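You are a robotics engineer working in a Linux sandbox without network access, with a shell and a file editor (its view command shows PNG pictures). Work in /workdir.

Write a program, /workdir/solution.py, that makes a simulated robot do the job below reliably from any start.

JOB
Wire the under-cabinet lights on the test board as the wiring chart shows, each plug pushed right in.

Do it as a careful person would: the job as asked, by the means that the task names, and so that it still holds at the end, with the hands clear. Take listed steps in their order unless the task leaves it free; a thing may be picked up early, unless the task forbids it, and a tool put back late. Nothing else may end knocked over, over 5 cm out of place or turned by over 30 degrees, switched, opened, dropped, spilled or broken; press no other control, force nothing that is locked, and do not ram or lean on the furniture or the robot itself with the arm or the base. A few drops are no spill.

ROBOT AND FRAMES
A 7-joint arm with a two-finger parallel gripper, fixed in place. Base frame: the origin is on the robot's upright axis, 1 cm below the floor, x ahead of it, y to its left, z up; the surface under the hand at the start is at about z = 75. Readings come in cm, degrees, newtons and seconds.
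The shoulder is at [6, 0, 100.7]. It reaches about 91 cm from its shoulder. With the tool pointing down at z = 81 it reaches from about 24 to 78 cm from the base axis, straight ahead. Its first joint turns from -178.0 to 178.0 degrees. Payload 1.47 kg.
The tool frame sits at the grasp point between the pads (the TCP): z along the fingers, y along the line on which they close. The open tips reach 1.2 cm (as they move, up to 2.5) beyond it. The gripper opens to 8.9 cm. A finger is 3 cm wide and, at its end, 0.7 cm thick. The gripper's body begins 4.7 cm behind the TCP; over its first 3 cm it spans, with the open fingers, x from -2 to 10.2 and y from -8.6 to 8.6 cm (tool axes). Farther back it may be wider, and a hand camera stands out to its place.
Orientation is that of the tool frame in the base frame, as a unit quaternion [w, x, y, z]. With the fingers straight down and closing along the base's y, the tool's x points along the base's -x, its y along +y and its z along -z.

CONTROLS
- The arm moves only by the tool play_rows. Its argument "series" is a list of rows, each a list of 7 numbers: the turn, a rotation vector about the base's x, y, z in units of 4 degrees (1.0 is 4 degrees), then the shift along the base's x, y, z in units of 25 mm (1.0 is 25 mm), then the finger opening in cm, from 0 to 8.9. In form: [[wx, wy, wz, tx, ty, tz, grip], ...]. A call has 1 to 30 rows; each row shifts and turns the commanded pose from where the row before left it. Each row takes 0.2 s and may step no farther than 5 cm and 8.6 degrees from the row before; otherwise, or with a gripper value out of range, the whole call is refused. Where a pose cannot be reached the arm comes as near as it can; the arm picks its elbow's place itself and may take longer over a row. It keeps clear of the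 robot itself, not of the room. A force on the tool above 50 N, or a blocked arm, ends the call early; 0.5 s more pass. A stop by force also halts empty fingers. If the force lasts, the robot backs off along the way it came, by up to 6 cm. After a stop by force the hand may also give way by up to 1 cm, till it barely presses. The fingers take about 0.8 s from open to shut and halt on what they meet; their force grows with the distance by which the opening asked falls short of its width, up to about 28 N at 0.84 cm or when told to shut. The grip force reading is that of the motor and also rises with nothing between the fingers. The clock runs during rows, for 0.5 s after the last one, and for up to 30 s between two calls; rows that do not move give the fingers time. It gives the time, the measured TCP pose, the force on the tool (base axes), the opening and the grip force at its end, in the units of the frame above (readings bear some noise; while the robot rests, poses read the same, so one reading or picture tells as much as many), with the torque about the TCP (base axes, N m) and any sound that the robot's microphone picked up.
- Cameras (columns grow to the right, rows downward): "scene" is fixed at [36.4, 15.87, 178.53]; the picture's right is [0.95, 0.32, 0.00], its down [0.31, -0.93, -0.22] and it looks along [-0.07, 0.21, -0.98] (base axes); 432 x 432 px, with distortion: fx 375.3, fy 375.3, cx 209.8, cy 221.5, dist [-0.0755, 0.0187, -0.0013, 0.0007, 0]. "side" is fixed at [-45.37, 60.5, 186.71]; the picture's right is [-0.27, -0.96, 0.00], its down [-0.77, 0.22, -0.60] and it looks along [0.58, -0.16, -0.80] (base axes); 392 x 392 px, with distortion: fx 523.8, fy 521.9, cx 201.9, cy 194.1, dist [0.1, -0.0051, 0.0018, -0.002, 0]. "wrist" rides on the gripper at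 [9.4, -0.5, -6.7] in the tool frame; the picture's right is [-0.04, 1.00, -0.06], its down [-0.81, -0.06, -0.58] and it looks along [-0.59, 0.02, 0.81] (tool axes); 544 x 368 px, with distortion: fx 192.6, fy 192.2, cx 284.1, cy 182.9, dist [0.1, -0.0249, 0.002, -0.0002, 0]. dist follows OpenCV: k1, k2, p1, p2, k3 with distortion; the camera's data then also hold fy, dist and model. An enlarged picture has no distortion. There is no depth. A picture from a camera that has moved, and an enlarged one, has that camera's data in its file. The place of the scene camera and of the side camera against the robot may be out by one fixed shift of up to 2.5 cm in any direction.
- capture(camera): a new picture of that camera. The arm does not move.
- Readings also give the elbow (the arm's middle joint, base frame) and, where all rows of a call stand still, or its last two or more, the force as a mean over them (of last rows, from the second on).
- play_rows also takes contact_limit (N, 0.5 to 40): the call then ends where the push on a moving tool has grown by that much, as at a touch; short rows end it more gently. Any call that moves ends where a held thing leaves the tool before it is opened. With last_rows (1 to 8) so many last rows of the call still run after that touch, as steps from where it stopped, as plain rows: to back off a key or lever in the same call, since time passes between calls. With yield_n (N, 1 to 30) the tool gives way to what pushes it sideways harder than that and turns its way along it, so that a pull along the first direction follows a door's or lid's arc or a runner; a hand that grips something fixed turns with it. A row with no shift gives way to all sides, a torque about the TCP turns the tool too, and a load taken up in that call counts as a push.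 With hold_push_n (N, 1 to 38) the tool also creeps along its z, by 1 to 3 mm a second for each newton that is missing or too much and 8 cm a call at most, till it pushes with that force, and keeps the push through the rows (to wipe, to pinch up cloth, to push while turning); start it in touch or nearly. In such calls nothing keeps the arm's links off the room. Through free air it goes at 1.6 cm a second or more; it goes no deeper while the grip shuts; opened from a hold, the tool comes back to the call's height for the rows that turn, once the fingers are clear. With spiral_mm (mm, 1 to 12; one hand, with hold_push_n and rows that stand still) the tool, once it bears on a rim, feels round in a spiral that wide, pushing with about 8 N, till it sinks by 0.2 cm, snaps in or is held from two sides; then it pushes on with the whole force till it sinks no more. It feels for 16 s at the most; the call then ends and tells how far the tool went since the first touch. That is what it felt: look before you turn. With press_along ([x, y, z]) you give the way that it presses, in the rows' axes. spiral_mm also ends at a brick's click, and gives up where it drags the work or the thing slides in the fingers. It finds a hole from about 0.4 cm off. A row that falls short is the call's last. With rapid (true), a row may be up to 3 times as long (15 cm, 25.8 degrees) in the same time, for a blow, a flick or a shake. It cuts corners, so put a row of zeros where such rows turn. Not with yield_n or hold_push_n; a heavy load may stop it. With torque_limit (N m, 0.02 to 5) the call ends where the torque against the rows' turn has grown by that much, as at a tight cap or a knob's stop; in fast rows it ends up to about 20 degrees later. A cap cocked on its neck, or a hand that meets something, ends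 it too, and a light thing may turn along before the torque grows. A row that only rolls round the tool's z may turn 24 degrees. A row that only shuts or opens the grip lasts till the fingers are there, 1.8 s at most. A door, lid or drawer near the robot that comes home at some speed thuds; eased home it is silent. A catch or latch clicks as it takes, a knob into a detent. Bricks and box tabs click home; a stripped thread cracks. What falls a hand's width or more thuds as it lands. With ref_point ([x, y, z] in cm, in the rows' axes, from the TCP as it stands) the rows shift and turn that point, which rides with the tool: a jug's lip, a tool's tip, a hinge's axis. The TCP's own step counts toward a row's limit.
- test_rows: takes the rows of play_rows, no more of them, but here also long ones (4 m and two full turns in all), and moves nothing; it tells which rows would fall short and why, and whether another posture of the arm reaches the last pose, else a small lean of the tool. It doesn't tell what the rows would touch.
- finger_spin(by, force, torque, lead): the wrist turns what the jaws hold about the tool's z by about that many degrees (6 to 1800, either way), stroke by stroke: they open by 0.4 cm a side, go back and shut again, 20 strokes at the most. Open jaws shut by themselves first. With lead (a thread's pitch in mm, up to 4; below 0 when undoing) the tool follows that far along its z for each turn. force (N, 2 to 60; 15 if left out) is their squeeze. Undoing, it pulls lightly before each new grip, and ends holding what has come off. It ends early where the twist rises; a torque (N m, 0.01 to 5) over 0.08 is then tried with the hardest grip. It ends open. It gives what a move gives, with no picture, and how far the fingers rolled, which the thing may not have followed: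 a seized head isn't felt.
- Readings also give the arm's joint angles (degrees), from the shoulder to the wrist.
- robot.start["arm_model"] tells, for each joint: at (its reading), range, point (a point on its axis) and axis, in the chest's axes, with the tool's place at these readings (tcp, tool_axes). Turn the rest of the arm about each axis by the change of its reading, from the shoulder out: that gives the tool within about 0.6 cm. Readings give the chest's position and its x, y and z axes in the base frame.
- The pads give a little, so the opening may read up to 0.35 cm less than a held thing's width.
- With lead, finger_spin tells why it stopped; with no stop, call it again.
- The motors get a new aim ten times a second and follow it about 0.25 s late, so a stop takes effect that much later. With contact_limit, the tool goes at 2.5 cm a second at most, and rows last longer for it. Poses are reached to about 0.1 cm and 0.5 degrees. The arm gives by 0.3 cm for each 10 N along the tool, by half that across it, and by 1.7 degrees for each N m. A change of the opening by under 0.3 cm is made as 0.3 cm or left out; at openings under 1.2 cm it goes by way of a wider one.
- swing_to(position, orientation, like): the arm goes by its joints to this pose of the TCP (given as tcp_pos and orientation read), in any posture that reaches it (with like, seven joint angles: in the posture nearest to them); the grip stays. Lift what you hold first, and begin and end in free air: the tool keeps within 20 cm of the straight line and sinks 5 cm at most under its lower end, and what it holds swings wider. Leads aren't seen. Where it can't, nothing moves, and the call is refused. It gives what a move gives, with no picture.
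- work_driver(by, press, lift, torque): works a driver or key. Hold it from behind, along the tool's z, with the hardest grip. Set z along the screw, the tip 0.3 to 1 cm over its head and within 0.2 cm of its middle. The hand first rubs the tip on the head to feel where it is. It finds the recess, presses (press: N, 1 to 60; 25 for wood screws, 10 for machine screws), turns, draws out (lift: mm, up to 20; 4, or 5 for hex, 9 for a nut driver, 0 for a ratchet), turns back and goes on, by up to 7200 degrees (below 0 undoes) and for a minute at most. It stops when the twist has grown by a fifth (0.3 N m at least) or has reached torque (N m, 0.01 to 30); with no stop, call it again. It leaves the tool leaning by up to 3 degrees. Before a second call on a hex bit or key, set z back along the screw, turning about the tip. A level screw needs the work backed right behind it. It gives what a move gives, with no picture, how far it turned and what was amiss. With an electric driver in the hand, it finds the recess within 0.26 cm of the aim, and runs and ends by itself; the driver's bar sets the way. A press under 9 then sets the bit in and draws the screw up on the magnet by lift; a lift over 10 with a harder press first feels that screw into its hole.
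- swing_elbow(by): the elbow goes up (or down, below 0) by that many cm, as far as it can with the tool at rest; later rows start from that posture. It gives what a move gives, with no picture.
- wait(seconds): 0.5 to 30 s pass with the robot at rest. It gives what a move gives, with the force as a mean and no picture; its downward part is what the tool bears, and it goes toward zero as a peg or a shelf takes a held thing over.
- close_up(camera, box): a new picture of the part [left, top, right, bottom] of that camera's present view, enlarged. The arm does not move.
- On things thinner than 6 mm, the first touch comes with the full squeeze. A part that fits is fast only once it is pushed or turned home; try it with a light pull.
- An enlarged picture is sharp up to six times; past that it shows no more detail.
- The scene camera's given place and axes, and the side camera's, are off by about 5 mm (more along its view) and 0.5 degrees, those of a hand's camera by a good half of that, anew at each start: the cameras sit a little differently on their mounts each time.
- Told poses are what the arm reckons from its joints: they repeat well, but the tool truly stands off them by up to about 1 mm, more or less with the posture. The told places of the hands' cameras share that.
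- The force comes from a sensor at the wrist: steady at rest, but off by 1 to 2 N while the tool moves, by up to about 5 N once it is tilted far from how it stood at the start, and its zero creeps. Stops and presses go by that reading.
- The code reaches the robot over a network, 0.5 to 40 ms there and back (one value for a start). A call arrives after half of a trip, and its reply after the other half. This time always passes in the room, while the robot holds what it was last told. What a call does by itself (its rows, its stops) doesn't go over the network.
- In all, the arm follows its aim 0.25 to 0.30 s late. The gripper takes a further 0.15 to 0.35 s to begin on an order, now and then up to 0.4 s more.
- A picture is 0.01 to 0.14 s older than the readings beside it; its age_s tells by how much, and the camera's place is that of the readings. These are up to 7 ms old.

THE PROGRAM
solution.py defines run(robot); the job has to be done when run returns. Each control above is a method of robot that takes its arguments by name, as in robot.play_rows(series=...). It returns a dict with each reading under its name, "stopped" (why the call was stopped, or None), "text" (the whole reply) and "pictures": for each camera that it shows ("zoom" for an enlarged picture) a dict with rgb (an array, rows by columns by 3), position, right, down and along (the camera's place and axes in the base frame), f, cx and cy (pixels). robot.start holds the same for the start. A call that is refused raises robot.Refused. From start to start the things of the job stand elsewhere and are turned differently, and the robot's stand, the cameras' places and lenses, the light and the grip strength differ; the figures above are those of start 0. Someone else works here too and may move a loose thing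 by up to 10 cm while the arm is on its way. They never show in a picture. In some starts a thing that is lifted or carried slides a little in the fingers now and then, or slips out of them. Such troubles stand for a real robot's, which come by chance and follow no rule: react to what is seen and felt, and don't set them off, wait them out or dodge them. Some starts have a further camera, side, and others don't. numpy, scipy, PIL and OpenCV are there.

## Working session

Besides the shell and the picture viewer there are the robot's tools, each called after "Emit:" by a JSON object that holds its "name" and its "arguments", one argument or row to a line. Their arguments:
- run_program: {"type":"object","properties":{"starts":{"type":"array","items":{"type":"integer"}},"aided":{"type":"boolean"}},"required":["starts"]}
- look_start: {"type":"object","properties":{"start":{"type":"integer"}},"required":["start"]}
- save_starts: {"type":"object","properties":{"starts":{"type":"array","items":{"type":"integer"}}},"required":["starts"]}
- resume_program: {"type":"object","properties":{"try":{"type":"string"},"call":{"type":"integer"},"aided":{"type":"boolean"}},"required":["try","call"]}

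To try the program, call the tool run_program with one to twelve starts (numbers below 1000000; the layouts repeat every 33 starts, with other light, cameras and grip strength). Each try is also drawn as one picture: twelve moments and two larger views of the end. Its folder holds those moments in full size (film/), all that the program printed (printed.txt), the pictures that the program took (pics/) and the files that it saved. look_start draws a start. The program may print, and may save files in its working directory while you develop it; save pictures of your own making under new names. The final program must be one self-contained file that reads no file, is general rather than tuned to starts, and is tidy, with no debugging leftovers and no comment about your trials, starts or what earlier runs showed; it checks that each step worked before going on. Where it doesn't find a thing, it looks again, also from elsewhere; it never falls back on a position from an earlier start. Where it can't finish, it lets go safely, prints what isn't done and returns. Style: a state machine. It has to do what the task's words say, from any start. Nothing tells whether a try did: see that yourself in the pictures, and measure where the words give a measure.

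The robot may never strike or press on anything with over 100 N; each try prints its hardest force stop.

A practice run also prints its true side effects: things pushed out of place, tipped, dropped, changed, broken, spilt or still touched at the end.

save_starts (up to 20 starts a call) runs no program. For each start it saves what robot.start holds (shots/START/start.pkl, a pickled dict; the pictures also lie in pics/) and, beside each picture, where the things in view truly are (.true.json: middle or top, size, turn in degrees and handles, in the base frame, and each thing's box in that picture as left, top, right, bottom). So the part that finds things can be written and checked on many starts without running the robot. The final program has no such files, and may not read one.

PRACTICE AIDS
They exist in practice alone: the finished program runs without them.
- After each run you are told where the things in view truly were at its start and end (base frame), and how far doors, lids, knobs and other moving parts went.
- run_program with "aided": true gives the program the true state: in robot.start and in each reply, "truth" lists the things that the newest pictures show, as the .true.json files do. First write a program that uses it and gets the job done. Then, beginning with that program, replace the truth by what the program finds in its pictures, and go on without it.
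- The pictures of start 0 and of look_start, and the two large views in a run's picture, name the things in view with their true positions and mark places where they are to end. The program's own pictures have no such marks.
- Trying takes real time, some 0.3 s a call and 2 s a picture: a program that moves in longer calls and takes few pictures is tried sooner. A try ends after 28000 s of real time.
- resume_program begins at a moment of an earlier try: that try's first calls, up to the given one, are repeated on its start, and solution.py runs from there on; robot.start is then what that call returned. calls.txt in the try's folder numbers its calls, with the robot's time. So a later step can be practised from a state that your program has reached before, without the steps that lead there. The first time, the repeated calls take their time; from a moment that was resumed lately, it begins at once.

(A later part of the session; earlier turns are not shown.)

```bash
cd /workdir && cat src/10_core.py src/20_board.py
```

```text
import enum
import functools
import heapq
import itertools

import cv2
import numpy as np
from scipy import ndimage as ndi
from scipy.optimize import least_squares, linear_sum_assignment
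from scipy.sparse.csgraph import dijkstra
from scipy.spatial import cKDTree
from scipy.spatial.transform import Rotation

UP = np.array([0.0, 0.0, 1.0])
SHOULDER = np.array([6.0, 0.0, 100.7])
NOMINAL_TABLE_Z = 74.5
TIP_REACH = 2.5
FINGER_HALF_WIDTH = 1.5
FINGER_THICKNESS = 0.7


def unit(v):
    return v / np.linalg.norm(v, axis=-1, keepdims=True)


def turn(axis, degrees):
    return Rotation.from_rotvec(unit(np.asarray(axis, float)) * np.radians(degrees)).as_matrix()


def sample(image, px, outside=None):
    """Bilinear samples of an image at a 2-D array of (column, row) places."""
    px = np.asarray(px, np.float32)
    mode = cv2.BORDER_REPLICATE if outside is None else cv2.BORDER_CONSTANT
    return cv2.remap(image, px[..., 0], px[..., 1], cv2.INTER_LINEAR, borderMode=mode, borderValue=outside or 0)


def shifted(image, dx, dy):
    """The image as seen from (dx, dy) further on."""
    return cv2.warpAffine(image, np.array([[1, 0, -dx], [0, 1, -dy]], float), image.shape[1::-1],
                          borderMode=cv2.BORDER_REPLICATE)


def run_along(line):
    """The distance along a polyline to each of its points."""
    return np.append(0, np.cumsum(np.linalg.norm(np.diff(line, axis=0), axis=1)))


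def points_at(line, distances):
    return np.column_stack([np.interp(distances, run_along(line), column) for column in np.transpose(line)])


def evenly(line, spacing):
    length = run_along(line)[-1]
    return points_at(line, np.linspace(0, length, int(length / spacing) + 2))


def wrapped(angle):
    return (angle + np.pi) % (2 * np.pi) - np.pi


def bearing(v):
    return np.arctan2(v[..., 1], v[..., 0])


def disc(radius):
    size = 2 * int(round(radius)) + 1
    return cv2.getStructuringElement(cv2.MORPH_ELLIPSE, (size, size))


class Camera:
    """A picture with the pose and the lens of the camera that took it."""

    def __init__(self, picture):
        self.rgb = np.asarray(picture["rgb"])
        self.size = np.array(self.rgb.shape[1::-1])
        self.pos = np.array(picture["position"], float)
        left, _, right = np.linalg.svd(np.array([picture["right"], picture["down"], picture["along"]], float))
        self.axes = left @ right
        self.focal = np.array([picture["f"], picture.get("fy", picture["f"])], float)
        self.centre = np.array([picture["cx"], picture["cy"]], float)
        self.dist = np.array(picture.get("dist", np.zeros(5)), float)

    def placed(self, pos, axes):
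        other = object.__new__(Camera)
        other.__dict__.update(self.__dict__, pos=pos, axes=axes)
        return other

    def project(self, points):
        q = (np.asarray(points, float) - self.pos) @ self.axes.T
        xy = q[..., :2] / np.maximum(q[..., 2:], 1e-3)
        if self.dist.any():
            k1, k2, p1, p2, k3 = self.dist
            x, y = xy[..., 0], xy[..., 1]
            r2 = np.minimum(x * x + y * y, 3.0)
            gain = 1 + k1 * r2 + k2 * r2 ** 2 + k3 * r2 ** 3
            xy = np.stack([x * gain + 2 * p1 * x * y + p2 * (r2 + 2 * x * x),
                           y * gain + p1 * (r2 + 2 * y * y) + 2 * p2 * x * y], -1)
        return xy * self.focal + self.centre

    def ray(self, px):
        """Viewing directions of pixels of an enlarged (undistorted) picture."""
        xy = (np.asarray(px, float) - self.centre) / self.focal
        return unit(np.concatenate([xy, np.ones_like(xy[..., :1])], -1) @ self.axes)

    def on_plane(self, px, point, normal=UP):
        ray = self.ray(px)
        return self.pos + ray * (((point - self.pos) @ normal) / (ray @ normal))[..., None]

    def margin(self, px):
        """How far pixels lie inside the picture."""
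        return np.minimum(px, self.size - 1 - px).min(-1)


def tool_axes(forward, pitch=0.0):
    """Fingers down with the camera's side toward `forward`, leaning that way by `pitch` degrees."""
    f = unit(np.array([forward[0], forward[1], 0.0]))
    c, s = np.cos(np.radians(pitch)), np.sin(np.radians(pitch))
    x, z = f * c + UP * s, f * s - UP * c
    return np.column_stack([x, np.cross(z, x), z])


def tip_drop(axes):
    """How far the fingertips' lowest corner lies below the TCP."""
    return -TIP_REACH * axes[2, 2] + FINGER_HALF_WIDTH * abs(axes[2, 0])


def twist(pos, axes):
    """How far the camera's side of the tool is turned from pointing away from the robot; the last joint undoes that."""
    return wrapped(bearing(axes[:, 0]) - bearing(pos - SHOULDER))


class Hand:
    """The robot's controls, in terms of poses of the tool and of its camera."""

    def __init__(self, robot):
        self.robot = robot
        self.reading = robot.start
        self.grip = min(8.9, robot.start["finger_gap"])
        self.aim_pos, self.aim_axes = self.pos, self.axes
        self.lens = Camera(robot.start["pictures"]["wrist"])
        self.eye_pos = self.axes.T @ (self.lens.pos - self.pos)
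        self.eye_axes = self.lens.axes @ self.axes
        model = robot.start["arm_model"]
        joints, tool_z = np.array(model["point"]), np.array(model["axis"][6])
        flange = np.array(model["tcp"]) - joints[5]
        self.hand_length = flange @ tool_z
        self.wrist_offset = np.linalg.norm(flange - tool_z * self.hand_length)
        self.arm_length = np.linalg.norm(joints[3] - joints[1]) + np.linalg.norm(joints[5] - joints[3])

    @property
    def pos(self):
        return np.array(self.reading["tcp_pos"], float)

    @property
    def axes(self):
        w, x, y, z = self.reading["orientation"]
        return Rotation.from_quat([x, y, z, w]).as_matrix()

    @property
    def force(self):
        return np.array(self.reading["wrist_force"], float)

    @property
    def gap(self):
        return self.reading["finger_gap"]

    def stretch(self, pos, axes):
        """The wrist's distance from the shoulder at this pose, as a share of the arm's length."""
        q = pos - axes[:, 2] * self.hand_length - SHOULDER
        along = q @ axes[:, 2]
        across = np.linalg.norm(q - along * axes[:, 2]) - self.wrist_offset
        return np.hypot(along, across) / self.arm_length

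    def reaches(self, pos, axes):
        return 0.2 < self.stretch(pos, axes) < 0.975 and abs(twist(pos, axes)) < np.radians(150)

    def play(self, rows, **options):
        """Runs rows and keeps track of the commanded pose; False if something stopped them."""
        for i in range(0, len(rows), 30):
            self.reading = self.robot.play_rows(series=rows[i:i + 30], **options)
            if self.reading["stopped"] or "out of reach" in self.reading["text"]:
                self.aim_pos, self.aim_axes = self.pos, self.axes
                return False
            for row in np.array(rows[i:i + 30]):
                self.aim_pos = self.aim_pos + row[3:6] * 2.5
                self.aim_axes = Rotation.from_rotvec(np.radians(row[:3] * 4)).as_matrix() @ self.aim_axes
            if np.linalg.norm(self.force) < 2.5 and np.any(np.array(rows)[:, :6]):
                share = 0.5 if np.linalg.norm(self.pos - self.aim_pos) < 0.2 else 1.0
                lag = Rotation.from_matrix(self.axes @ self.aim_axes.T).as_rotvec()
                self.aim_pos = self.aim_pos + share * (self.pos - self.aim_pos)
                self.aim_axes = Rotation.from_rotvec(share * lag).as_matrix() @ self.aim_axes
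        return True

    def rows(self, poses, step):
        pos, axes, rows = self.aim_pos, self.aim_axes, []
        for next_pos, next_axes in poses:
            shift = next_pos - pos
            spin = np.degrees(Rotation.from_matrix(next_axes @ axes.T).as_rotvec())
            n = int(np.ceil(max(1, np.linalg.norm(shift) / step, np.linalg.norm(spin) / 8)))
            rows += [[*map(float, spin / n / 4), *map(float, shift / n / 2.5), float(self.grip)]] * n
            pos, axes = next_pos, next_axes
        return rows

    def still(self, count):
        return [[0.0] * 6 + [float(self.grip)]] * count

    def move(self, pos, axes=None, step=4.0, rest=0, via=(), **options):
        """Goes in straight lines by way of the poses `via`; False if something stopped it."""
        goal = (pos, self.aim_axes if axes is None else axes)
        return self.play(self.rows([*via, goal], step) + self.still(rest), **options)

    def travel(self, pos, axes, **options):
        """A move that turns the tool the way round which keeps the last joint off its stop."""
        rough = (twist(pos, axes) + np.radians(self.reading["joint angles"][6])
                 + wrapped(bearing(pos - SHOULDER) - bearing(self.aim_pos - SHOULDER)))
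        spin = np.degrees(rough + wrapped(bearing(axes[:, 0]) - bearing(self.aim_axes[:, 0]) - rough))
        via = [(self.aim_pos + share * (pos - self.aim_pos), turn(UP, share * spin) @ self.aim_axes) for share in (1 / 3, 2 / 3)]
        return self.move(pos, axes, via=via if abs(spin) > 140 else (), **options)

    def viewpoint(self, eye, axes):
        """The tool's pose with the camera at `eye`, leaning away from the robot as far as the reach demands."""
        outward = unit((eye - SHOULDER) * [1, 1, 0])
        for lean in range(0, 45, 5):
            leaning = turn(np.cross(outward, UP), lean) @ axes
            if self.stretch(eye - leaning @ self.eye_pos, leaning) < 0.96:
                break
        return eye - leaning @ self.eye_pos, leaning

    def take_post(self, pos, axes):
        """Goes through free air to a pose, and brings an elbow that has wandered aside back over the arm."""
        if self.travel(pos, axes, rest=1) and abs(self.reading["joint angles"][2]) < 12:
            return
        posture = [np.degrees(bearing(pos - SHOULDER)), 0, 0, 100, 0, 70, -np.degrees(twist(pos, axes))]
        try:
            self.reading = self.robot.swing_to(position=pos.tolist(), like=list(map(float, posture)),
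                                               orientation=np.roll(Rotation.from_matrix(axes).as_quat(), 1).tolist())
        except self.robot.Refused:
            self.reading = self.robot.swing_elbow(by=30)
        self.aim_pos, self.aim_axes = self.pos, self.axes
        self.travel(pos, axes, rest=1)

        self.grip = opening
        self.play(self.still(2))

    def eye(self, pos=None, axes=None):
        """The wrist camera as it stands at a pose of the tool, or at the present one."""
        pos, axes = (self.pos, self.axes) if pos is None else (pos, axes)
        return self.lens.placed(pos + axes @ self.eye_pos, self.eye_axes @ axes.T)

    def close_up(self, targets, room):
        """An enlarged wrist picture of some points and `room` cm round them, with its pose as the robot tells it."""
        points = np.reshape(targets, (-1, 1, 3)) + np.vstack([np.eye(3), -np.eye(3)]) @ self.eye().axes * room
        px = np.clip(self.eye().project(points.reshape(-1, 3)), 0, self.lens.size)
        half = self.lens.size / 2 * np.clip((np.ptp(px, axis=0) / self.lens.size).max(), 1 / 6, 0.8)
        return self.enlarge((px.min(0) + px.max(0)) / 2, half)

    def tiles(self, points, zoom):
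        """Overlapping enlarged wrist pictures that together show these points."""
        px = self.eye().project(points)
        px = px[self.lens.margin(px) > 0]
        half = self.lens.size / 2 / np.clip(zoom, 1.25, 6)
        counts = np.ceil(np.ptp(px, axis=0) / (1.7 * half))
        pitch = np.ptp(px, axis=0) / counts
        cells = np.unique(np.minimum((px - px.min(0)) // pitch, counts - 1), axis=0)
        return [self.enlarge(px.min(0) + (cell + 0.5) * pitch, half) for cell in cells]

    def enlarge(self, middle, half):
        middle = np.clip(middle, half, self.lens.size - half)
        box = [int(round(x)) for x in (*(middle - half), *(middle + half))]
        return Camera(self.robot.close_up(camera="wrist", box=box)["pictures"]["zoom"])


def corrected(camera, mount):
    """The camera with the error of its mount (a shift and a turn in its own axes) taken out."""
    return camera.placed(camera.pos + mount[:3] @ camera.axes,
                         Rotation.from_rotvec(mount[3:]).as_matrix().T @ camera.axes)


# ---------------------------------------------------------------------------------------------- the board

# The parts as seen from above: place along the board, then shapes painted in order as
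# (round, distance behind the sockets' face, half width, half depth, brightness in blue).
PARTS = [
    (-22.3, [(False, 2.8, 5.7, 2.8, 0.05)]),
    (-10.2, [(False, 3.6, 4.4, 3.6, 1.0)]),
    (0.0, [(True, 3.9, 3.3, 3.3, 0.05), (True, 3.9, 2.6, 2.6, 1.0), (False, 3.9, 0.8, 0.8, 0.15)]),
    (14.1, [(False, 2.6, 8.0, 2.6, 0.7)]),
    (28.0, [(True, 3.9, 2.6, 2.6, 1.0), (False, 3.9, 0.8, 0.8, 0.15)]),
    (37.0, [(False, 7.6, 1.6, 7.6, 1.0), (False, 1.8, 0.9, 0.9, 0.15)]),
    (44.0, [(False, 12.2, 1.6, 12.2, 1.0), (False, 1.8, 0.9, 0.9, 0.15)]),
]
SOCKET_SPACING = np.array([-18.55, -12.0, -8.0, 0.0, 8.0, 11.0, 14.0, 17.0, 20.0, 28.0, 37.0, 44.0])
SOCKET_RADIUS = 0.29
SOCKET_HEIGHT = 3.0


def part_template(shapes, cell):
    _, depth, half_width, half_depth, _ = shapes[0]
    fine = 4
    counts = [(2 * int(round(half / cell)) + 1) * fine for half in (half_width + 1.3, half_depth + 1.0)]
    u, v = np.meshgrid(*[(np.arange(n) - (n - 1) / 2) * cell / fine for n in counts])
    image = np.full(u.shape, 0.3, np.float32)
    for is_round, middle, a, b, level in shapes:
        dv = v + depth - middle
        image[np.hypot(u, dv) < a if is_round else (abs(u) < a) & (abs(dv) < b)] = level
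    image = cv2.resize(image, None, fx=1 / fine, fy=1 / fine, interpolation=cv2.INTER_AREA)
    return cv2.GaussianBlur(image, (0, 0), 0.6), depth


def find_board(camera):
    """The rough place of the black puck's socket and the direction of the row of parts, or None."""
    cell, height = 0.5, NOMINAL_TABLE_Z + 4.0
    blue = cv2.GaussianBlur(camera.rgb[..., 2].astype(np.float32), (0, 0), 0.8)
    x, y = np.meshgrid(*[np.arange(-120, 120, cell)] * 2)
    plan = sample(blue, camera.project(np.dstack([x, y, np.full(x.shape, height)])), outside=100)
    plan += np.random.default_rng(0).normal(0, 3, plan.shape).astype(np.float32)
    grid = np.dstack(np.meshgrid(np.arange(-90, 90, cell), np.arange(25, 120, cell)))
    templates = [(place, *part_template(shapes, cell)) for place, shapes in PARTS]
    best_score, best_hits = 0, None
    for yaw in np.radians(np.arange(-180, 180, 2.0)):
        frame = np.array([[np.sin(yaw), -np.cos(yaw)], [np.cos(yaw), np.sin(yaw)]])
        image = sample(plan, (grid @ frame + 120) / cell)
        maps = []
        for place, template, depth in templates:
            h, w = np.array(template.shape) // 2
            match = cv2.copyMakeBorder(cv2.matchTemplate(image, template, cv2.TM_CCOEFF_NORMED),
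                                       h, h, w, w, cv2.BORDER_CONSTANT)
            maps.append(shifted(match, place / cell, depth / cell))
        total = sum(np.maximum(cv2.dilate(m, np.ones((3, 7))), 0.3) for m in maps)
        if total.max() > best_score:
            i, j = np.unravel_index(total.argmax(), total.shape)
            near = np.s_[max(i - 2, 0):i + 3, max(j - 4, 0):j + 5]
            best_score = total.max()
            best_hits = np.array([[place, *((grid[near].reshape(-1, 2)[m[near].argmax()] + [place, 0]) @ frame),
                                   m[near].max()] for (place, _), m in zip(PARTS, maps)])
    hits = best_hits[best_hits[:, 3] > 0.6]
    if len(hits) < 4 or best_score < 4.2:
        return None
    along, origin = np.polyfit(hits[:, 0], hits[:, 1:3], 1)
    return np.append(origin, NOMINAL_TABLE_Z + SOCKET_HEIGHT), unit(np.append(along, 0))


def find_holes(camera, origin, along):
    """Round dark holes in the upright plane through the sockets: (pixel, rough place) of each."""
    cell, normal = 0.025, np.cross(UP, along)
    middle = camera.on_plane(camera.size / 2, origin, normal)
    corner = origin + along * ((middle - origin) @ along - 14) - UP * 6
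    frame = np.array([along, UP]) * cell
    px = camera.project(corner + np.dstack(np.meshgrid(np.arange(1120), np.arange(480))) @ frame)
    face = sample(np.log(cv2.GaussianBlur(camera.rgb.astype(np.float32).mean(2), (0, 0), 0.7) + 15), px)
    rim, core = cv2.dilate(face, disc(4)), cv2.dilate(face, disc(5))
    contrast = np.min([shifted(rim, 13 * np.cos(a), 13 * np.sin(a)) for a in np.arange(12) * np.pi / 6], 0) - core
    blobs, count = ndi.label((contrast > 0.12) & (camera.margin(px) > 14))
    angles, radii = np.arange(48) * np.pi / 24, np.arange(4, 19, 0.25)
    spokes = np.column_stack([np.cos(angles), np.sin(angles)])
    shape = np.column_stack([np.ones(48), spokes, np.cos(2 * angles), np.sin(2 * angles)])
    holes = []
    for row, column in ndi.center_of_mass(contrast, blobs, range(1, count + 1)):
        centre = np.array([column, row])
        for _ in range(2):
            profiles = sample(face, centre + spokes[:, None] * radii[:, None])
            edge = radii[ndi.gaussian_filter1d(profiles, 2, axis=1, order=1).argmax(1)]
            fit = np.linalg.lstsq(shape, edge, rcond=None)[0]
            centre = centre + fit[1:3]
        scale = SOCKET_RADIUS / (fit[0] * cell)
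        if np.std(edge - shape @ fit) < 0.5 and np.hypot(*fit[3:]) < 1.0 and 0.72 < scale < 1.4:
            point = corner + centre @ frame
            holes.append((camera.project(point), camera.pos + (point - camera.pos) * scale))
    return holes


class Board:
    """The row of sockets, fitted together with the error of the wrist camera's mount."""

    def __init__(self, origin, along):
        self.origin, self.along = origin, along
        self.sockets = origin + SOCKET_SPACING[:, None] * along
        self.mount = np.zeros(6)
        self.sightings, self.misses = [], []
        self.first_guess = np.append(origin, np.arctan2(along[1], along[0]))

    @property
    def inward(self):
        return np.cross(UP, self.along)

    def point(self, u, v, z):
        """The point u along the board and v toward it from the black puck's socket, at height z."""
        return np.append((self.origin + u * self.along + v * self.inward)[:2], z)

    def flat(self, points):
        return (np.asarray(points) - self.origin) @ np.column_stack([self.along, self.inward])

    def add_views(self, cameras):
        """Takes in pictures from one place; tells how many sockets they showed."""
        holes = [(camera, px, place) for camera in cameras
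                 for px, place in find_holes(corrected(camera, self.mount), self.origin, self.along)]
        if not holes:
            return 0
        eye = corrected(cameras[0], self.mount).pos
        places = np.array([place for _, _, place in holes])
        rays = unit(places - eye)
        slack = 1.5 if self.sightings else 5.0
        best_score, best = 0, []
        for shift in (places[:, None] - self.sockets).reshape(-1, 3):
            if np.linalg.norm(shift) < slack + 1.5:
                offsets = self.sockets + shift - places[:, None]
                miss = np.hypot(np.linalg.norm(np.cross(offsets, rays[:, None]), axis=2) / 0.6,
                                np.linalg.norm(offsets, axis=2) / 3.0)
                score = np.maximum(1 - miss.min(1) ** 2, 0).sum() - 0.1 * np.linalg.norm(shift)
                if score > best_score:
                    best_score = score
                    best = [(camera, px, np.linalg.norm(place - eye), row.argmin())
                            for (camera, px, place), row in zip(holes, miss) if row.min() < 1]
        if len({s[3] for s in best}) < (1 if self.sightings else 3):
            return 0
        self.sightings += best
        self.fit()
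        return len(best)

    def fit(self):
        axes = np.array([s[0].axes for s in self.sightings])
        eyes = np.array([s[0].pos for s in self.sightings])
        rays = np.array([s[0].axes @ s[0].ray(s[1]) for s in self.sightings])
        ranges = np.array([s[2] for s in self.sightings])
        index = np.array([s[3] for s in self.sightings])

        def unpack(x):
            along = np.array([np.cos(x[3]), np.sin(x[3]), 0])
            return along, x[:3] + (1 + x[4]) * SOCKET_SPACING[:, None] * along + x[12:].reshape(-1, 3)

        def misses(x):
            lines = unpack(x)[1][index] - eyes - x[6:9] @ axes
            turned = np.einsum("ni,nij->nj", Rotation.from_rotvec(x[9:12]).apply(rays), axes)
            return np.cross(lines, turned), np.linalg.norm(lines, axis=1) / ranges - 1 - x[5]

        def residuals(x):
            sideways, in_depth = misses(x)
            return np.concatenate([sideways.ravel() / 0.03, in_depth / 0.1, (x[:4] - self.first_guess) / [4, 4, 2, 0.03],
                                   x[4:6] / [0.02, 0.05], x[6:9] / 0.3, x[9:12] / 0.006, x[12:] / np.tile([0.2, 0.3, 0.06], 12)])

        start = np.concatenate([self.origin, [np.arctan2(self.along[1], self.along[0]), 0, 0], self.mount, np.zeros(36)])
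        x = least_squares(residuals, start, x_scale="jac").x
        x = least_squares(residuals, x, loss="soft_l1", f_scale=2.0, x_scale="jac").x
        self.origin, self.mount = x[:3], x[6:12]
        self.along, self.sockets = unpack(x)
        self.misses = np.linalg.norm(misses(x)[0], axis=1)

    def unsure(self):
        """The sockets that have not yet been seen well from two sides."""
        rays = [[] for _ in self.sockets]
        for (camera, px, _, index), miss in zip(self.sightings, self.misses):
            if miss < 0.15:
                rays[index].append(camera.ray(px))
        return [i for i, r in enumerate(rays) if not r or (np.array(r) @ np.array(r).T).min() > np.cos(np.radians(25))]
```

```bash
cd /workdir && cat src/25_chart.py src/30_view.py src/40_plug.py
```

```text
# ---------------------------------------------------------------------------------------------- the chart

FEED_LINKS = [(0, 1), (2, 4)]
OUTLETS = [5, 6, 7, 8]
LIGHTS = {3: 3.9, 9: 3.9, 10: 1.8, 11: 1.8}  # socket: how far behind it the light's label lies
CHART_FOOT, CHART_SLOPE = 9.0, np.radians(55)


def flattened(camera, corner, right, down, size, cell):
    """The picture of a rectangle in space, as seen square on."""
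    grid = np.dstack(np.meshgrid(*[np.arange(0, side, cell) for side in size]))
    return sample(camera.rgb, camera.project(corner + grid @ np.array([right, down])), outside=0).astype(np.float32)


def letters(image, stroke):
    """Dark marks on a lighter ground: their boxes (left, top, width, height) and their shapes at a common size."""
    light = cv2.GaussianBlur(image[..., :2].mean(2), (0, 0), 1) + 4
    ink = light < 0.68 * cv2.morphologyEx(light, cv2.MORPH_CLOSE, disc(stroke))
    count, labels, stats, _ = cv2.connectedComponentsWithStats(np.uint8(ink), connectivity=4)
    shapes = []
    for label in range(1, count):
        left, top, width, height, _ = stats[label]
        shape = cv2.resize(np.float32(labels[top:top + height, left:left + width] == label), (24, 24), interpolation=cv2.INTER_AREA)
        shape = cv2.GaussianBlur(shape, (0, 0), 1.5).ravel()
        shapes.append((shape - shape.mean()) / (24 * shape.std() + 1e-6))
    return stats[1:, :4], np.array(shapes)


def label_place(board, socket):
    return board.sockets[socket] + board.inward * LIGHTS[socket] + UP * 1.2


def read_label(camera, board, socket):
    """The shape of the letter on a light, or None."""
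    cell = 0.03
    corner = label_place(board, socket) + 3 * (board.inward - board.along)
    boxes, shapes = letters(flattened(camera, corner, board.along, -board.inward, (6, 6), cell), 0.25 / cell)
    fitting = (abs(boxes[:, 2:] * cell - 1.1) < 0.45).all(1) & (abs((boxes[:, :2] + boxes[:, 2:] / 2) * cell - 3) < 1.6).all(1)
    return shapes[fitting][0] if fitting.sum() == 1 else None


def chart_place(board, u, up_the_sheet):
    foot = board.point(u, CHART_FOOT, board.origin[2] - SOCKET_HEIGHT)
    return foot + up_the_sheet * (board.inward * np.cos(CHART_SLOPE) + UP * np.sin(CHART_SLOPE))


def read_chart(camera, board, labels):
    """For each outlet of the splitter the socket of its light, from the letters that end the chart's last rows."""
    cell, corner = 0.05, chart_place(board, 6, 24)
    image = flattened(camera, corner, board.along, chart_place(board, 6, 23) - corner, (32, 24), cell)
    boxes, shapes = letters(image, 0.5 / cell)
    boxes = boxes * cell
    tall = (abs(boxes[:, 3] - 2.5) < 0.7) & (boxes[:, 2] > 0.7) & (boxes[:, 2] < 12)
    boxes, shapes = boxes[tall], shapes[tall]
    levels, rights = boxes[:, 1] + boxes[:, 3] / 2, boxes[:, 0] + boxes[:, 2]
    gaps = np.where(abs(levels[:, None] - levels) < 0.7, boxes[:, 0] - rights[:, None], np.inf)
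    followed = (gaps > -0.5) & (gaps < 2.2)
    row_ends = np.flatnonzero(followed.any(0) & ~followed.any(1) & (boxes[:, 2] < 3))
    likeness = shapes[row_ends] @ np.array(labels).T if len(row_ends) else np.zeros((0, 4))
    rows = [i for i in np.argsort(levels[row_ends]) if likeness[i].max() > 0.6][-4:]
    if len(rows) < 4 or np.ptp(np.diff(levels[row_ends[rows]])) > 1.0 or len(set(likeness[rows].argmax(1))) < 4:
        return None
    return [list(LIGHTS)[i] for i in likeness[rows].argmax(1)]


# ---------------------------------------------------------------------------------------------- the table from above

CELL = 0.05
COLOURS = ("black", "white")
# Against the wood: how light a black plug gets with a sheen on it, and how dark a white one gets in the shade.
GREY_LIMITS = {"black": 0.85, "white": 0.55}
AREA = np.array([[-40.0, -42.0], [57.0, 3.0]])


def ramp(x, zero, one):
    return np.clip((x - zero) / (one - zero), 0, 1).astype(np.float32)


def tint_and_light(rgb, blur):
    """How blue and how bright each pixel is: wood is yellow, while the leads have no colour."""
    image = cv2.GaussianBlur(rgb.astype(np.float32), (0, 0), blur)
    red, green, blue = cv2.split(image)
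    return np.log((blue + 10) / np.sqrt((red + 10) * (green + 10))), np.maximum(np.maximum(red, green), blue) + 4


def plainness(tint, ground_tint, neutral):
    """How surely each pixel shows something without colour."""
    plain = ramp((tint - ground_tint) / np.maximum(neutral - ground_tint, 0.08), 0.22, 0.65)
    return plain * cv2.erode(ramp(tint - neutral, 0.3, 0.2), disc(2))


def lead_masks(plain, light, ground_light, divide):
    """For each colour of lead, how surely each pixel belongs to one; `divide` is the light between black and white."""
    return {"black": np.maximum(ramp(light / ground_light, 0.48, 0.28), plain * ramp(light / divide, 1.09, 0.91)),
            "white": plain * ramp(light / divide, 0.91, 1.18)}


def broad_median(image, low, high):
    small = cv2.resize(ramp(image, low, high) * 255, None, fx=0.25, fy=0.25, interpolation=cv2.INTER_AREA)
    small = cv2.medianBlur(np.round(small).astype(np.uint8), 37).astype(np.float32)
    return cv2.resize(small, image.shape[1::-1]) * ((high - low) / 255) + low


class TopView(Camera):
    """Pictures from one place, joined into a single one that looks straight down on the table."""

    def __init__(self, cameras, board, table_z):
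        self.level = np.array([0, 0, table_z + 0.2])
        self.pos, self.dist = cameras[0].pos, np.zeros(5)
        self.axes = np.array([board.along, -board.inward, -UP])
        self.size = (np.ptp(AREA, axis=0) / CELL).astype(int)
        self.focal = np.full(2, (self.pos[2] - self.level[2]) / CELL)
        self.centre = (board.flat(self.pos) - [AREA[0, 0], AREA[1, 1]]) * [1, -1] / CELL
        self.rgb, depth = np.zeros((*self.size[::-1], 3), np.uint8), np.zeros(self.size[::-1], np.float32)
        for camera in cameras:
            corners = camera.size * np.array([[0.3, 0.3], [0.7, 0.3], [0.7, 0.7], [0.3, 0.7]])
            warp = cv2.getPerspectiveTransform(np.float32(corners), np.float32(self.project(camera.on_plane(corners, self.level))))
            inside = np.float32(camera.margin(np.dstack(np.meshgrid(*map(np.arange, camera.size)))))
            inside = cv2.warpPerspective(inside, warp, self.size)
            cv2.copyTo(cv2.warpPerspective(camera.rgb, warp, self.size), np.uint8(inside > depth), self.rgb)
            depth = np.maximum(depth, inside)
        u, v = np.meshgrid(AREA[0, 0] + np.arange(self.size[0]) * CELL, AREA[1, 1] - np.arange(self.size[1]) * CELL, sparse=True)
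        faces = np.interp(np.arange(self.size[0]), *self.project(board.sockets).T)
        self.shown = np.arange(self.size[1])[:, None] > faces + 0.5 / CELL
        self.sort_pixels(u, v, depth > 0)

    def sort_pixels(self, u, v, seen):
        """Finds the table's edges and the leads: by their colour on the table, and as thin lines beyond it."""
        tint, self.light = tint_and_light(self.rgb, 0.8)
        rows, columns = abs(v[:, 0] + 15) < 12, abs(u[0] - 12) < 32
        middle = rows[:, None] & columns & seen
        wood_tint, wood_light = np.median(tint[middle]), np.median(self.light[middle])
        ground_tint = broad_median(np.where(self.shown, tint, wood_tint), -1.0, 0.3)
        ground_light = broad_median(np.where(self.shown, self.light, 0.5 * wood_light), 4, 259)
        neutral = np.percentile(tint[middle & (self.light > 0.7 * ground_light)], 99.2)
        dim = tint[middle & (abs(self.light / wood_light - 0.24) < 0.12)]
        self.tints = {"black": min(np.percentile(np.append(dim, neutral), 75) + 0.04, neutral), "white": neutral}
        bare = (abs(tint - neutral) > 0.4 * (neutral - wood_tint)) & (self.light > 0.62 * wood_light)
        gaps_u = u[0, ndi.maximum_filter1d(bare[rows].mean(0), 5) < 0.2]
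        gaps_v = v[bare[:, columns].mean(1) < 0.35, 0]
        self.edges = (gaps_u[gaps_u < -25].max(initial=AREA[0, 0]) + 0.2, gaps_u[gaps_u > 45].min(initial=AREA[1, 0]) - 0.3,
                      gaps_v[gaps_v < -25].max(initial=AREA[0, 1]) + 0.3)
        self.table = (u > self.edges[0]) & (u < self.edges[1]) & (v > self.edges[2]) & self.shown & seen
        level, ground_tint = np.maximum(ground_light, 0.8 * wood_light), np.maximum(ground_tint, wood_tint - 0.1)
        plain = {colour: plainness(tint, ground_tint, self.tints[colour]) for colour in COLOURS}
        dark, bright = (plain["black"] > 0.6) & (self.light < 0.8 * level), (plain["white"] > 0.7) & (self.light > 0.9 * level)
        by_black = ramp(cv2.blur(np.float32(dark), (41, 41)) / (cv2.blur(np.float32(bright), (41, 41)) + 0.02), 1.5, 3.0)
        as_black, as_white = (lead_masks(plain[c], self.light, ground_light, level * GREY_LIMITS[c]) for c in COLOURS)
        masks = {colour: by_black * as_black[colour] + (1 - by_black) * as_white[colour] for colour in COLOURS}
        lines = {"black": ramp(cv2.morphologyEx(self.light, cv2.MORPH_CLOSE, disc(6)) / self.light, 1.3, 2.0),
                 "white": ramp(self.light / cv2.morphologyEx(self.light, cv2.MORPH_OPEN, disc(6)), 1.15, 1.5)
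                 * ramp(self.light / wood_light, 0.45, 0.65)}
        self.masks = {colour: np.where(self.table, masks[colour], lines[colour]) * self.shown for colour in COLOURS}
        self.tape = cv2.dilate(np.uint8(tint > neutral + 0.25), disc(3)) > 0


# ---------------------------------------------------------------------------------------------- plugs

BARREL, BARREL_RADIUS = 0.9, 0.275
BODY, BODY_HALF = 2.55, 0.55
SLEEVE = 0.78
CABLE_RADIUS = 0.18


def plug_parts():
    """Corner points of a plug's body, sleeve and barrel; x runs forward from the body's front."""
    def rings(*cuts):
        return np.array([[x, r * np.cos(a), r * np.sin(a)] for x, r in cuts for a in np.arange(20) * np.pi / 10])

    rounding = 0.12
    ball = unit(np.array([d for d in itertools.product((-1, 0, 1), repeat=3) if any(d)], float)) * rounding
    inner = BODY_HALF - rounding
    corners = np.array(list(itertools.product((-rounding, rounding - BODY), (-inner, inner), (-inner, inner))))
    return [(corners[:, None] + ball).reshape(-1, 3), rings((-BODY, 0.39), (-BODY - SLEEVE, 0.225)),
            rings((0, BARREL_RADIUS), (BARREL - 0.28, BARREL_RADIUS), (BARREL, 0.16))]


PLUG_PARTS = plug_parts()


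class Plug:
    """A plug's pose: the middle of its body's front, and its heading, upward tilt and roll in radians."""

    def __init__(self, colour, pos, yaw, tilt=0.0, roll=0.0, scale=1.0):
        self.colour, self.pos, self.scale = colour, np.asarray(pos, float), scale
        self.yaw, self.tilt, self.roll = yaw, tilt, (roll + np.pi / 4) % (np.pi / 2) - np.pi / 4
        self.axes = Rotation.from_euler("ZYX", [yaw, -tilt, roll]).as_matrix()
        self.heading = np.array([np.cos(yaw), np.sin(yaw), 0.0])
        self.numbers = np.array([*self.pos, yaw, tilt, roll, scale])

    def with_numbers(self, numbers):
        return Plug(self.colour, numbers[:3], *numbers[3:])

    def place(self, points):
        return self.pos + np.asarray(points) @ self.axes.T * self.scale

    def at(self, x):
        return self.place([x, 0, 0])

    @property
    def middle(self):
        return self.at(-BODY / 2)

    def cover(self, camera):
        """The pixels of a picture that the plug takes up."""
        image = np.zeros(camera.size[::-1], np.uint8)
        for part in PLUG_PARTS:
            cv2.fillConvexPoly(image, cv2.convexHull(np.round(camera.project(self.place(part))).astype(np.int32)), 1)
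        return image

    def outline(self, camera):
        """Points of the plug that make its outline in a picture, the outward way there, and their part."""
        pieces, hulls = [], []
        for number, part in enumerate(PLUG_PARTS):
            px = camera.project(self.place(part))
            order = cv2.convexHull(np.float32(px), returnPoints=False)[:, 0]
            hulls.append(np.float32(px[order]))
            order = np.append(order, order[0])
            sides = np.diff(px[order], axis=0)
            run = np.append(0, np.cumsum(np.linalg.norm(sides, axis=1)))
            stops = np.linspace(0, run[-1], 60 if number == 0 else 24, endpoint=False)
            points = np.column_stack([np.interp(stops, run, c) for c in part[order].T])
            outward = unit(sides[np.searchsorted(run, stops, "right") - 1] @ [[0, -1], [1, 0]])
            pieces.append((points, outward, np.full(len(stops), number)))
        points, outward, parts = map(np.concatenate, zip(*pieces))
        px = camera.project(self.place(points))
        shown = [all(cv2.pointPolygonTest(hull, tuple(p + 3 * n), False) < 0 for hull in hulls) for p, n in zip(px, outward)]
        shown &= camera.margin(px) > 3
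        return points[shown], outward[shown], parts[shown]


def fit_plug(guess, spread, views, reaches, start=None):
    """Fits the plug's outline to edges in (camera, one mask for each part) views; gives the share that was met, too."""
    plug, share = start or guess, 0.0
    for reach in reaches:
        edges = []
        for camera, masks in views:
            density = camera.focal[0] / ((plug.middle - camera.pos) @ camera.axes[2])
            points, outward, parts = plug.outline(camera)
            points, outward, parts = (x[parts < len(masks)] for x in (points, outward, parts))
            if len(points) < 10:
                return plug, 0.0
            px, offsets = camera.project(plug.place(points)), np.arange(-0.6, 0.6, 0.01)
            line = px[:, None] + outward[:, None] * offsets[:, None] * density
            profiles = np.choose(parts[:, None], [sample(mask, line) for mask in masks])
            fall = -ndi.gaussian_filter1d(profiles, 3, axis=1, order=1) * 7.5
            best = (fall * np.exp(-0.5 * (offsets / reach) ** 2)).argmax(1)
            strength = ramp(fall[np.arange(len(best)), best], 0.1, 0.5)
            edges.append((camera, points, outward / density, line[np.arange(len(best)), best], strength))

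        def misses(numbers):
            moved = plug.with_numbers(numbers)
            return np.concatenate([((c.project(moved.place(p)) - found) * n).sum(1) for c, p, n, found, _ in edges])

        weights, tolerance = np.concatenate([e[4] for e in edges]), max(reach / 4, 0.02)
        for _ in range(2):
            miss = misses(plug.numbers)
            slopes = np.column_stack([(misses(plug.numbers + d) - miss) / 1e-4 for d in np.eye(7) * 1e-4])
            trust = weights / (1 + (miss / tolerance) ** 2) / (3 * tolerance) ** 2
            stiffness = slopes.T * trust @ slopes + np.diag(1 / np.square(spread))
            pull = slopes.T @ (trust * miss) + (plug.numbers - guess.numbers) / np.square(spread)
            plug = plug.with_numbers(plug.numbers - np.linalg.solve(stiffness, pull))
        share = float(np.mean(weights * np.exp(-0.5 * (misses(plug.numbers) / (2 * tolerance)) ** 2)))
    return plug, share


def close_masks(camera, tints, colour):
    """The leads' masks in a picture that shows little else than leads on wood; grey counts as the given colour."""
    tint, light = tint_and_light(camera.rgb, 1.0)
    wood = (tint < tints["white"] - 0.1) & (light > 40) | (tint < np.percentile(tint, 10))
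    plain, ground_light = plainness(tint, np.percentile(tint[wood], 70), tints[colour]), np.median(light[wood])
    return lead_masks(plain, light, ground_light, GREY_LIMITS[colour] * ground_light)


def patch(xs, ys):
    return np.array([[x, y, 0] for x in xs for y in ys])


def find_plugs(view, colour, scale, seated):
    """The loose plugs of one colour in a top view, each with a score, the surest first."""
    mask, leads = view.masks[colour], np.maximum(np.maximum(*view.masks.values()), view.tape | ~view.table)
    beside_bulk = cv2.dilate(cv2.erode(np.uint8(mask > 0.45), disc(0.27 / CELL)), disc(0.75 / CELL))
    mask = np.maximum(mask, 0.6 * beside_bulk * cv2.dilate(view.masks[COLOURS[colour == "black"]], disc(2)), dtype=np.float32)
    loose = (mask > 0.35) & view.table
    for plug in seated:
        loose &= cv2.dilate(plug.cover(view), disc(1)) == 0
    places = np.argwhere(cv2.erode(np.uint8(loose), disc(0.36 / CELL))[::3, ::3])[:8000, ::-1] * 3
    if not len(places):
        return []
    inside = np.vstack([patch(np.linspace(-1.1, 1.1, 7), (-0.4, 0, 0.4)), patch((-1.5, -1.8, -2.1, -2.4), (0,))])
    around = np.vstack([patch((-1, -0.5, 0, 0.5, 1), (-1.1, -0.8, 0.8, 1.1)), patch((-2.3, -1.8, 1.6, 2.0), (-0.5, 0.5))])
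    angles = np.radians(np.arange(0, 360, 7.5))
    scores = []
    for angle in angles:
        spin = turn(UP, np.degrees(angle)).T[:, :2] * scale / CELL
        scores.append(2 * sample(mask, places[:, None] + inside @ spin).mean(1) - sample(mask, places[:, None] + around @ spin).mean(1))
    scores, found = np.array(scores), []
    while scores.max() > 1.25 and len(found) < 80:
        turn_index, index = np.unravel_index(scores.argmax(), scores.shape)
        angle = angles[turn_index]
        scores[np.ix_(np.cos(angles - angle) > 0.8, np.linalg.norm(places - places[index], axis=1) < 0.8 / CELL)] = 0
        heading = np.array([np.cos(angle), np.sin(angle), 0]) @ view.axes
        middle = view.on_plane(places[index], view.level + UP * 0.4)
        guess = Plug(colour, middle + heading * BODY / 2 * scale, np.arctan2(heading[1], heading[0]), scale=scale)
        plug, share = fit_plug(guess, [0.5, 0.5, 0.01, 0.3, 0.01, 0.1, 0.02], [(view, [mask, mask])], [0.35, 0.25, 0.16])
        body, barrel, sleeve = (np.log(sample(view.light, view.project(plug.place(patch(xs, (-0.15, 0, 0.15))))[None]))
                                for xs in (np.linspace(-2.2, -0.4, 5), np.linspace(0.3, 0.8, 5), np.linspace(-3.3, -2.8, 5)))
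        metal = np.subtract(*(np.minimum(abs(x - np.median(body)), 0.4).mean() for x in (barrel, sleeve)))
        filled = sample(mask, view.project(plug.place(inside - [BODY / 2, 0, 0]))[None]).mean()
        tail = sample(leads, view.project(plug.place(patch((-4.2, -4.6), np.linspace(-0.6, 0.6, 9)))).reshape(2, 9, 2)).max(1).mean()
        toward_board = -plug.heading @ view.axes[1]
        found.append((share + 0.6 * metal + 0.06 * toward_board + 0.3 * (tail - 1) + 1.5 * (filled - 1), plug))
    plugs, taken = [], np.zeros(mask.shape, bool)
    for score, plug in sorted(found, key=lambda f: -f[0]):
        cover = plug.cover(view) > 0
        if score > 0.3 and taken[cover].mean() < 0.4:
            plugs.append((score, plug))
            taken |= cover
    return plugs
```

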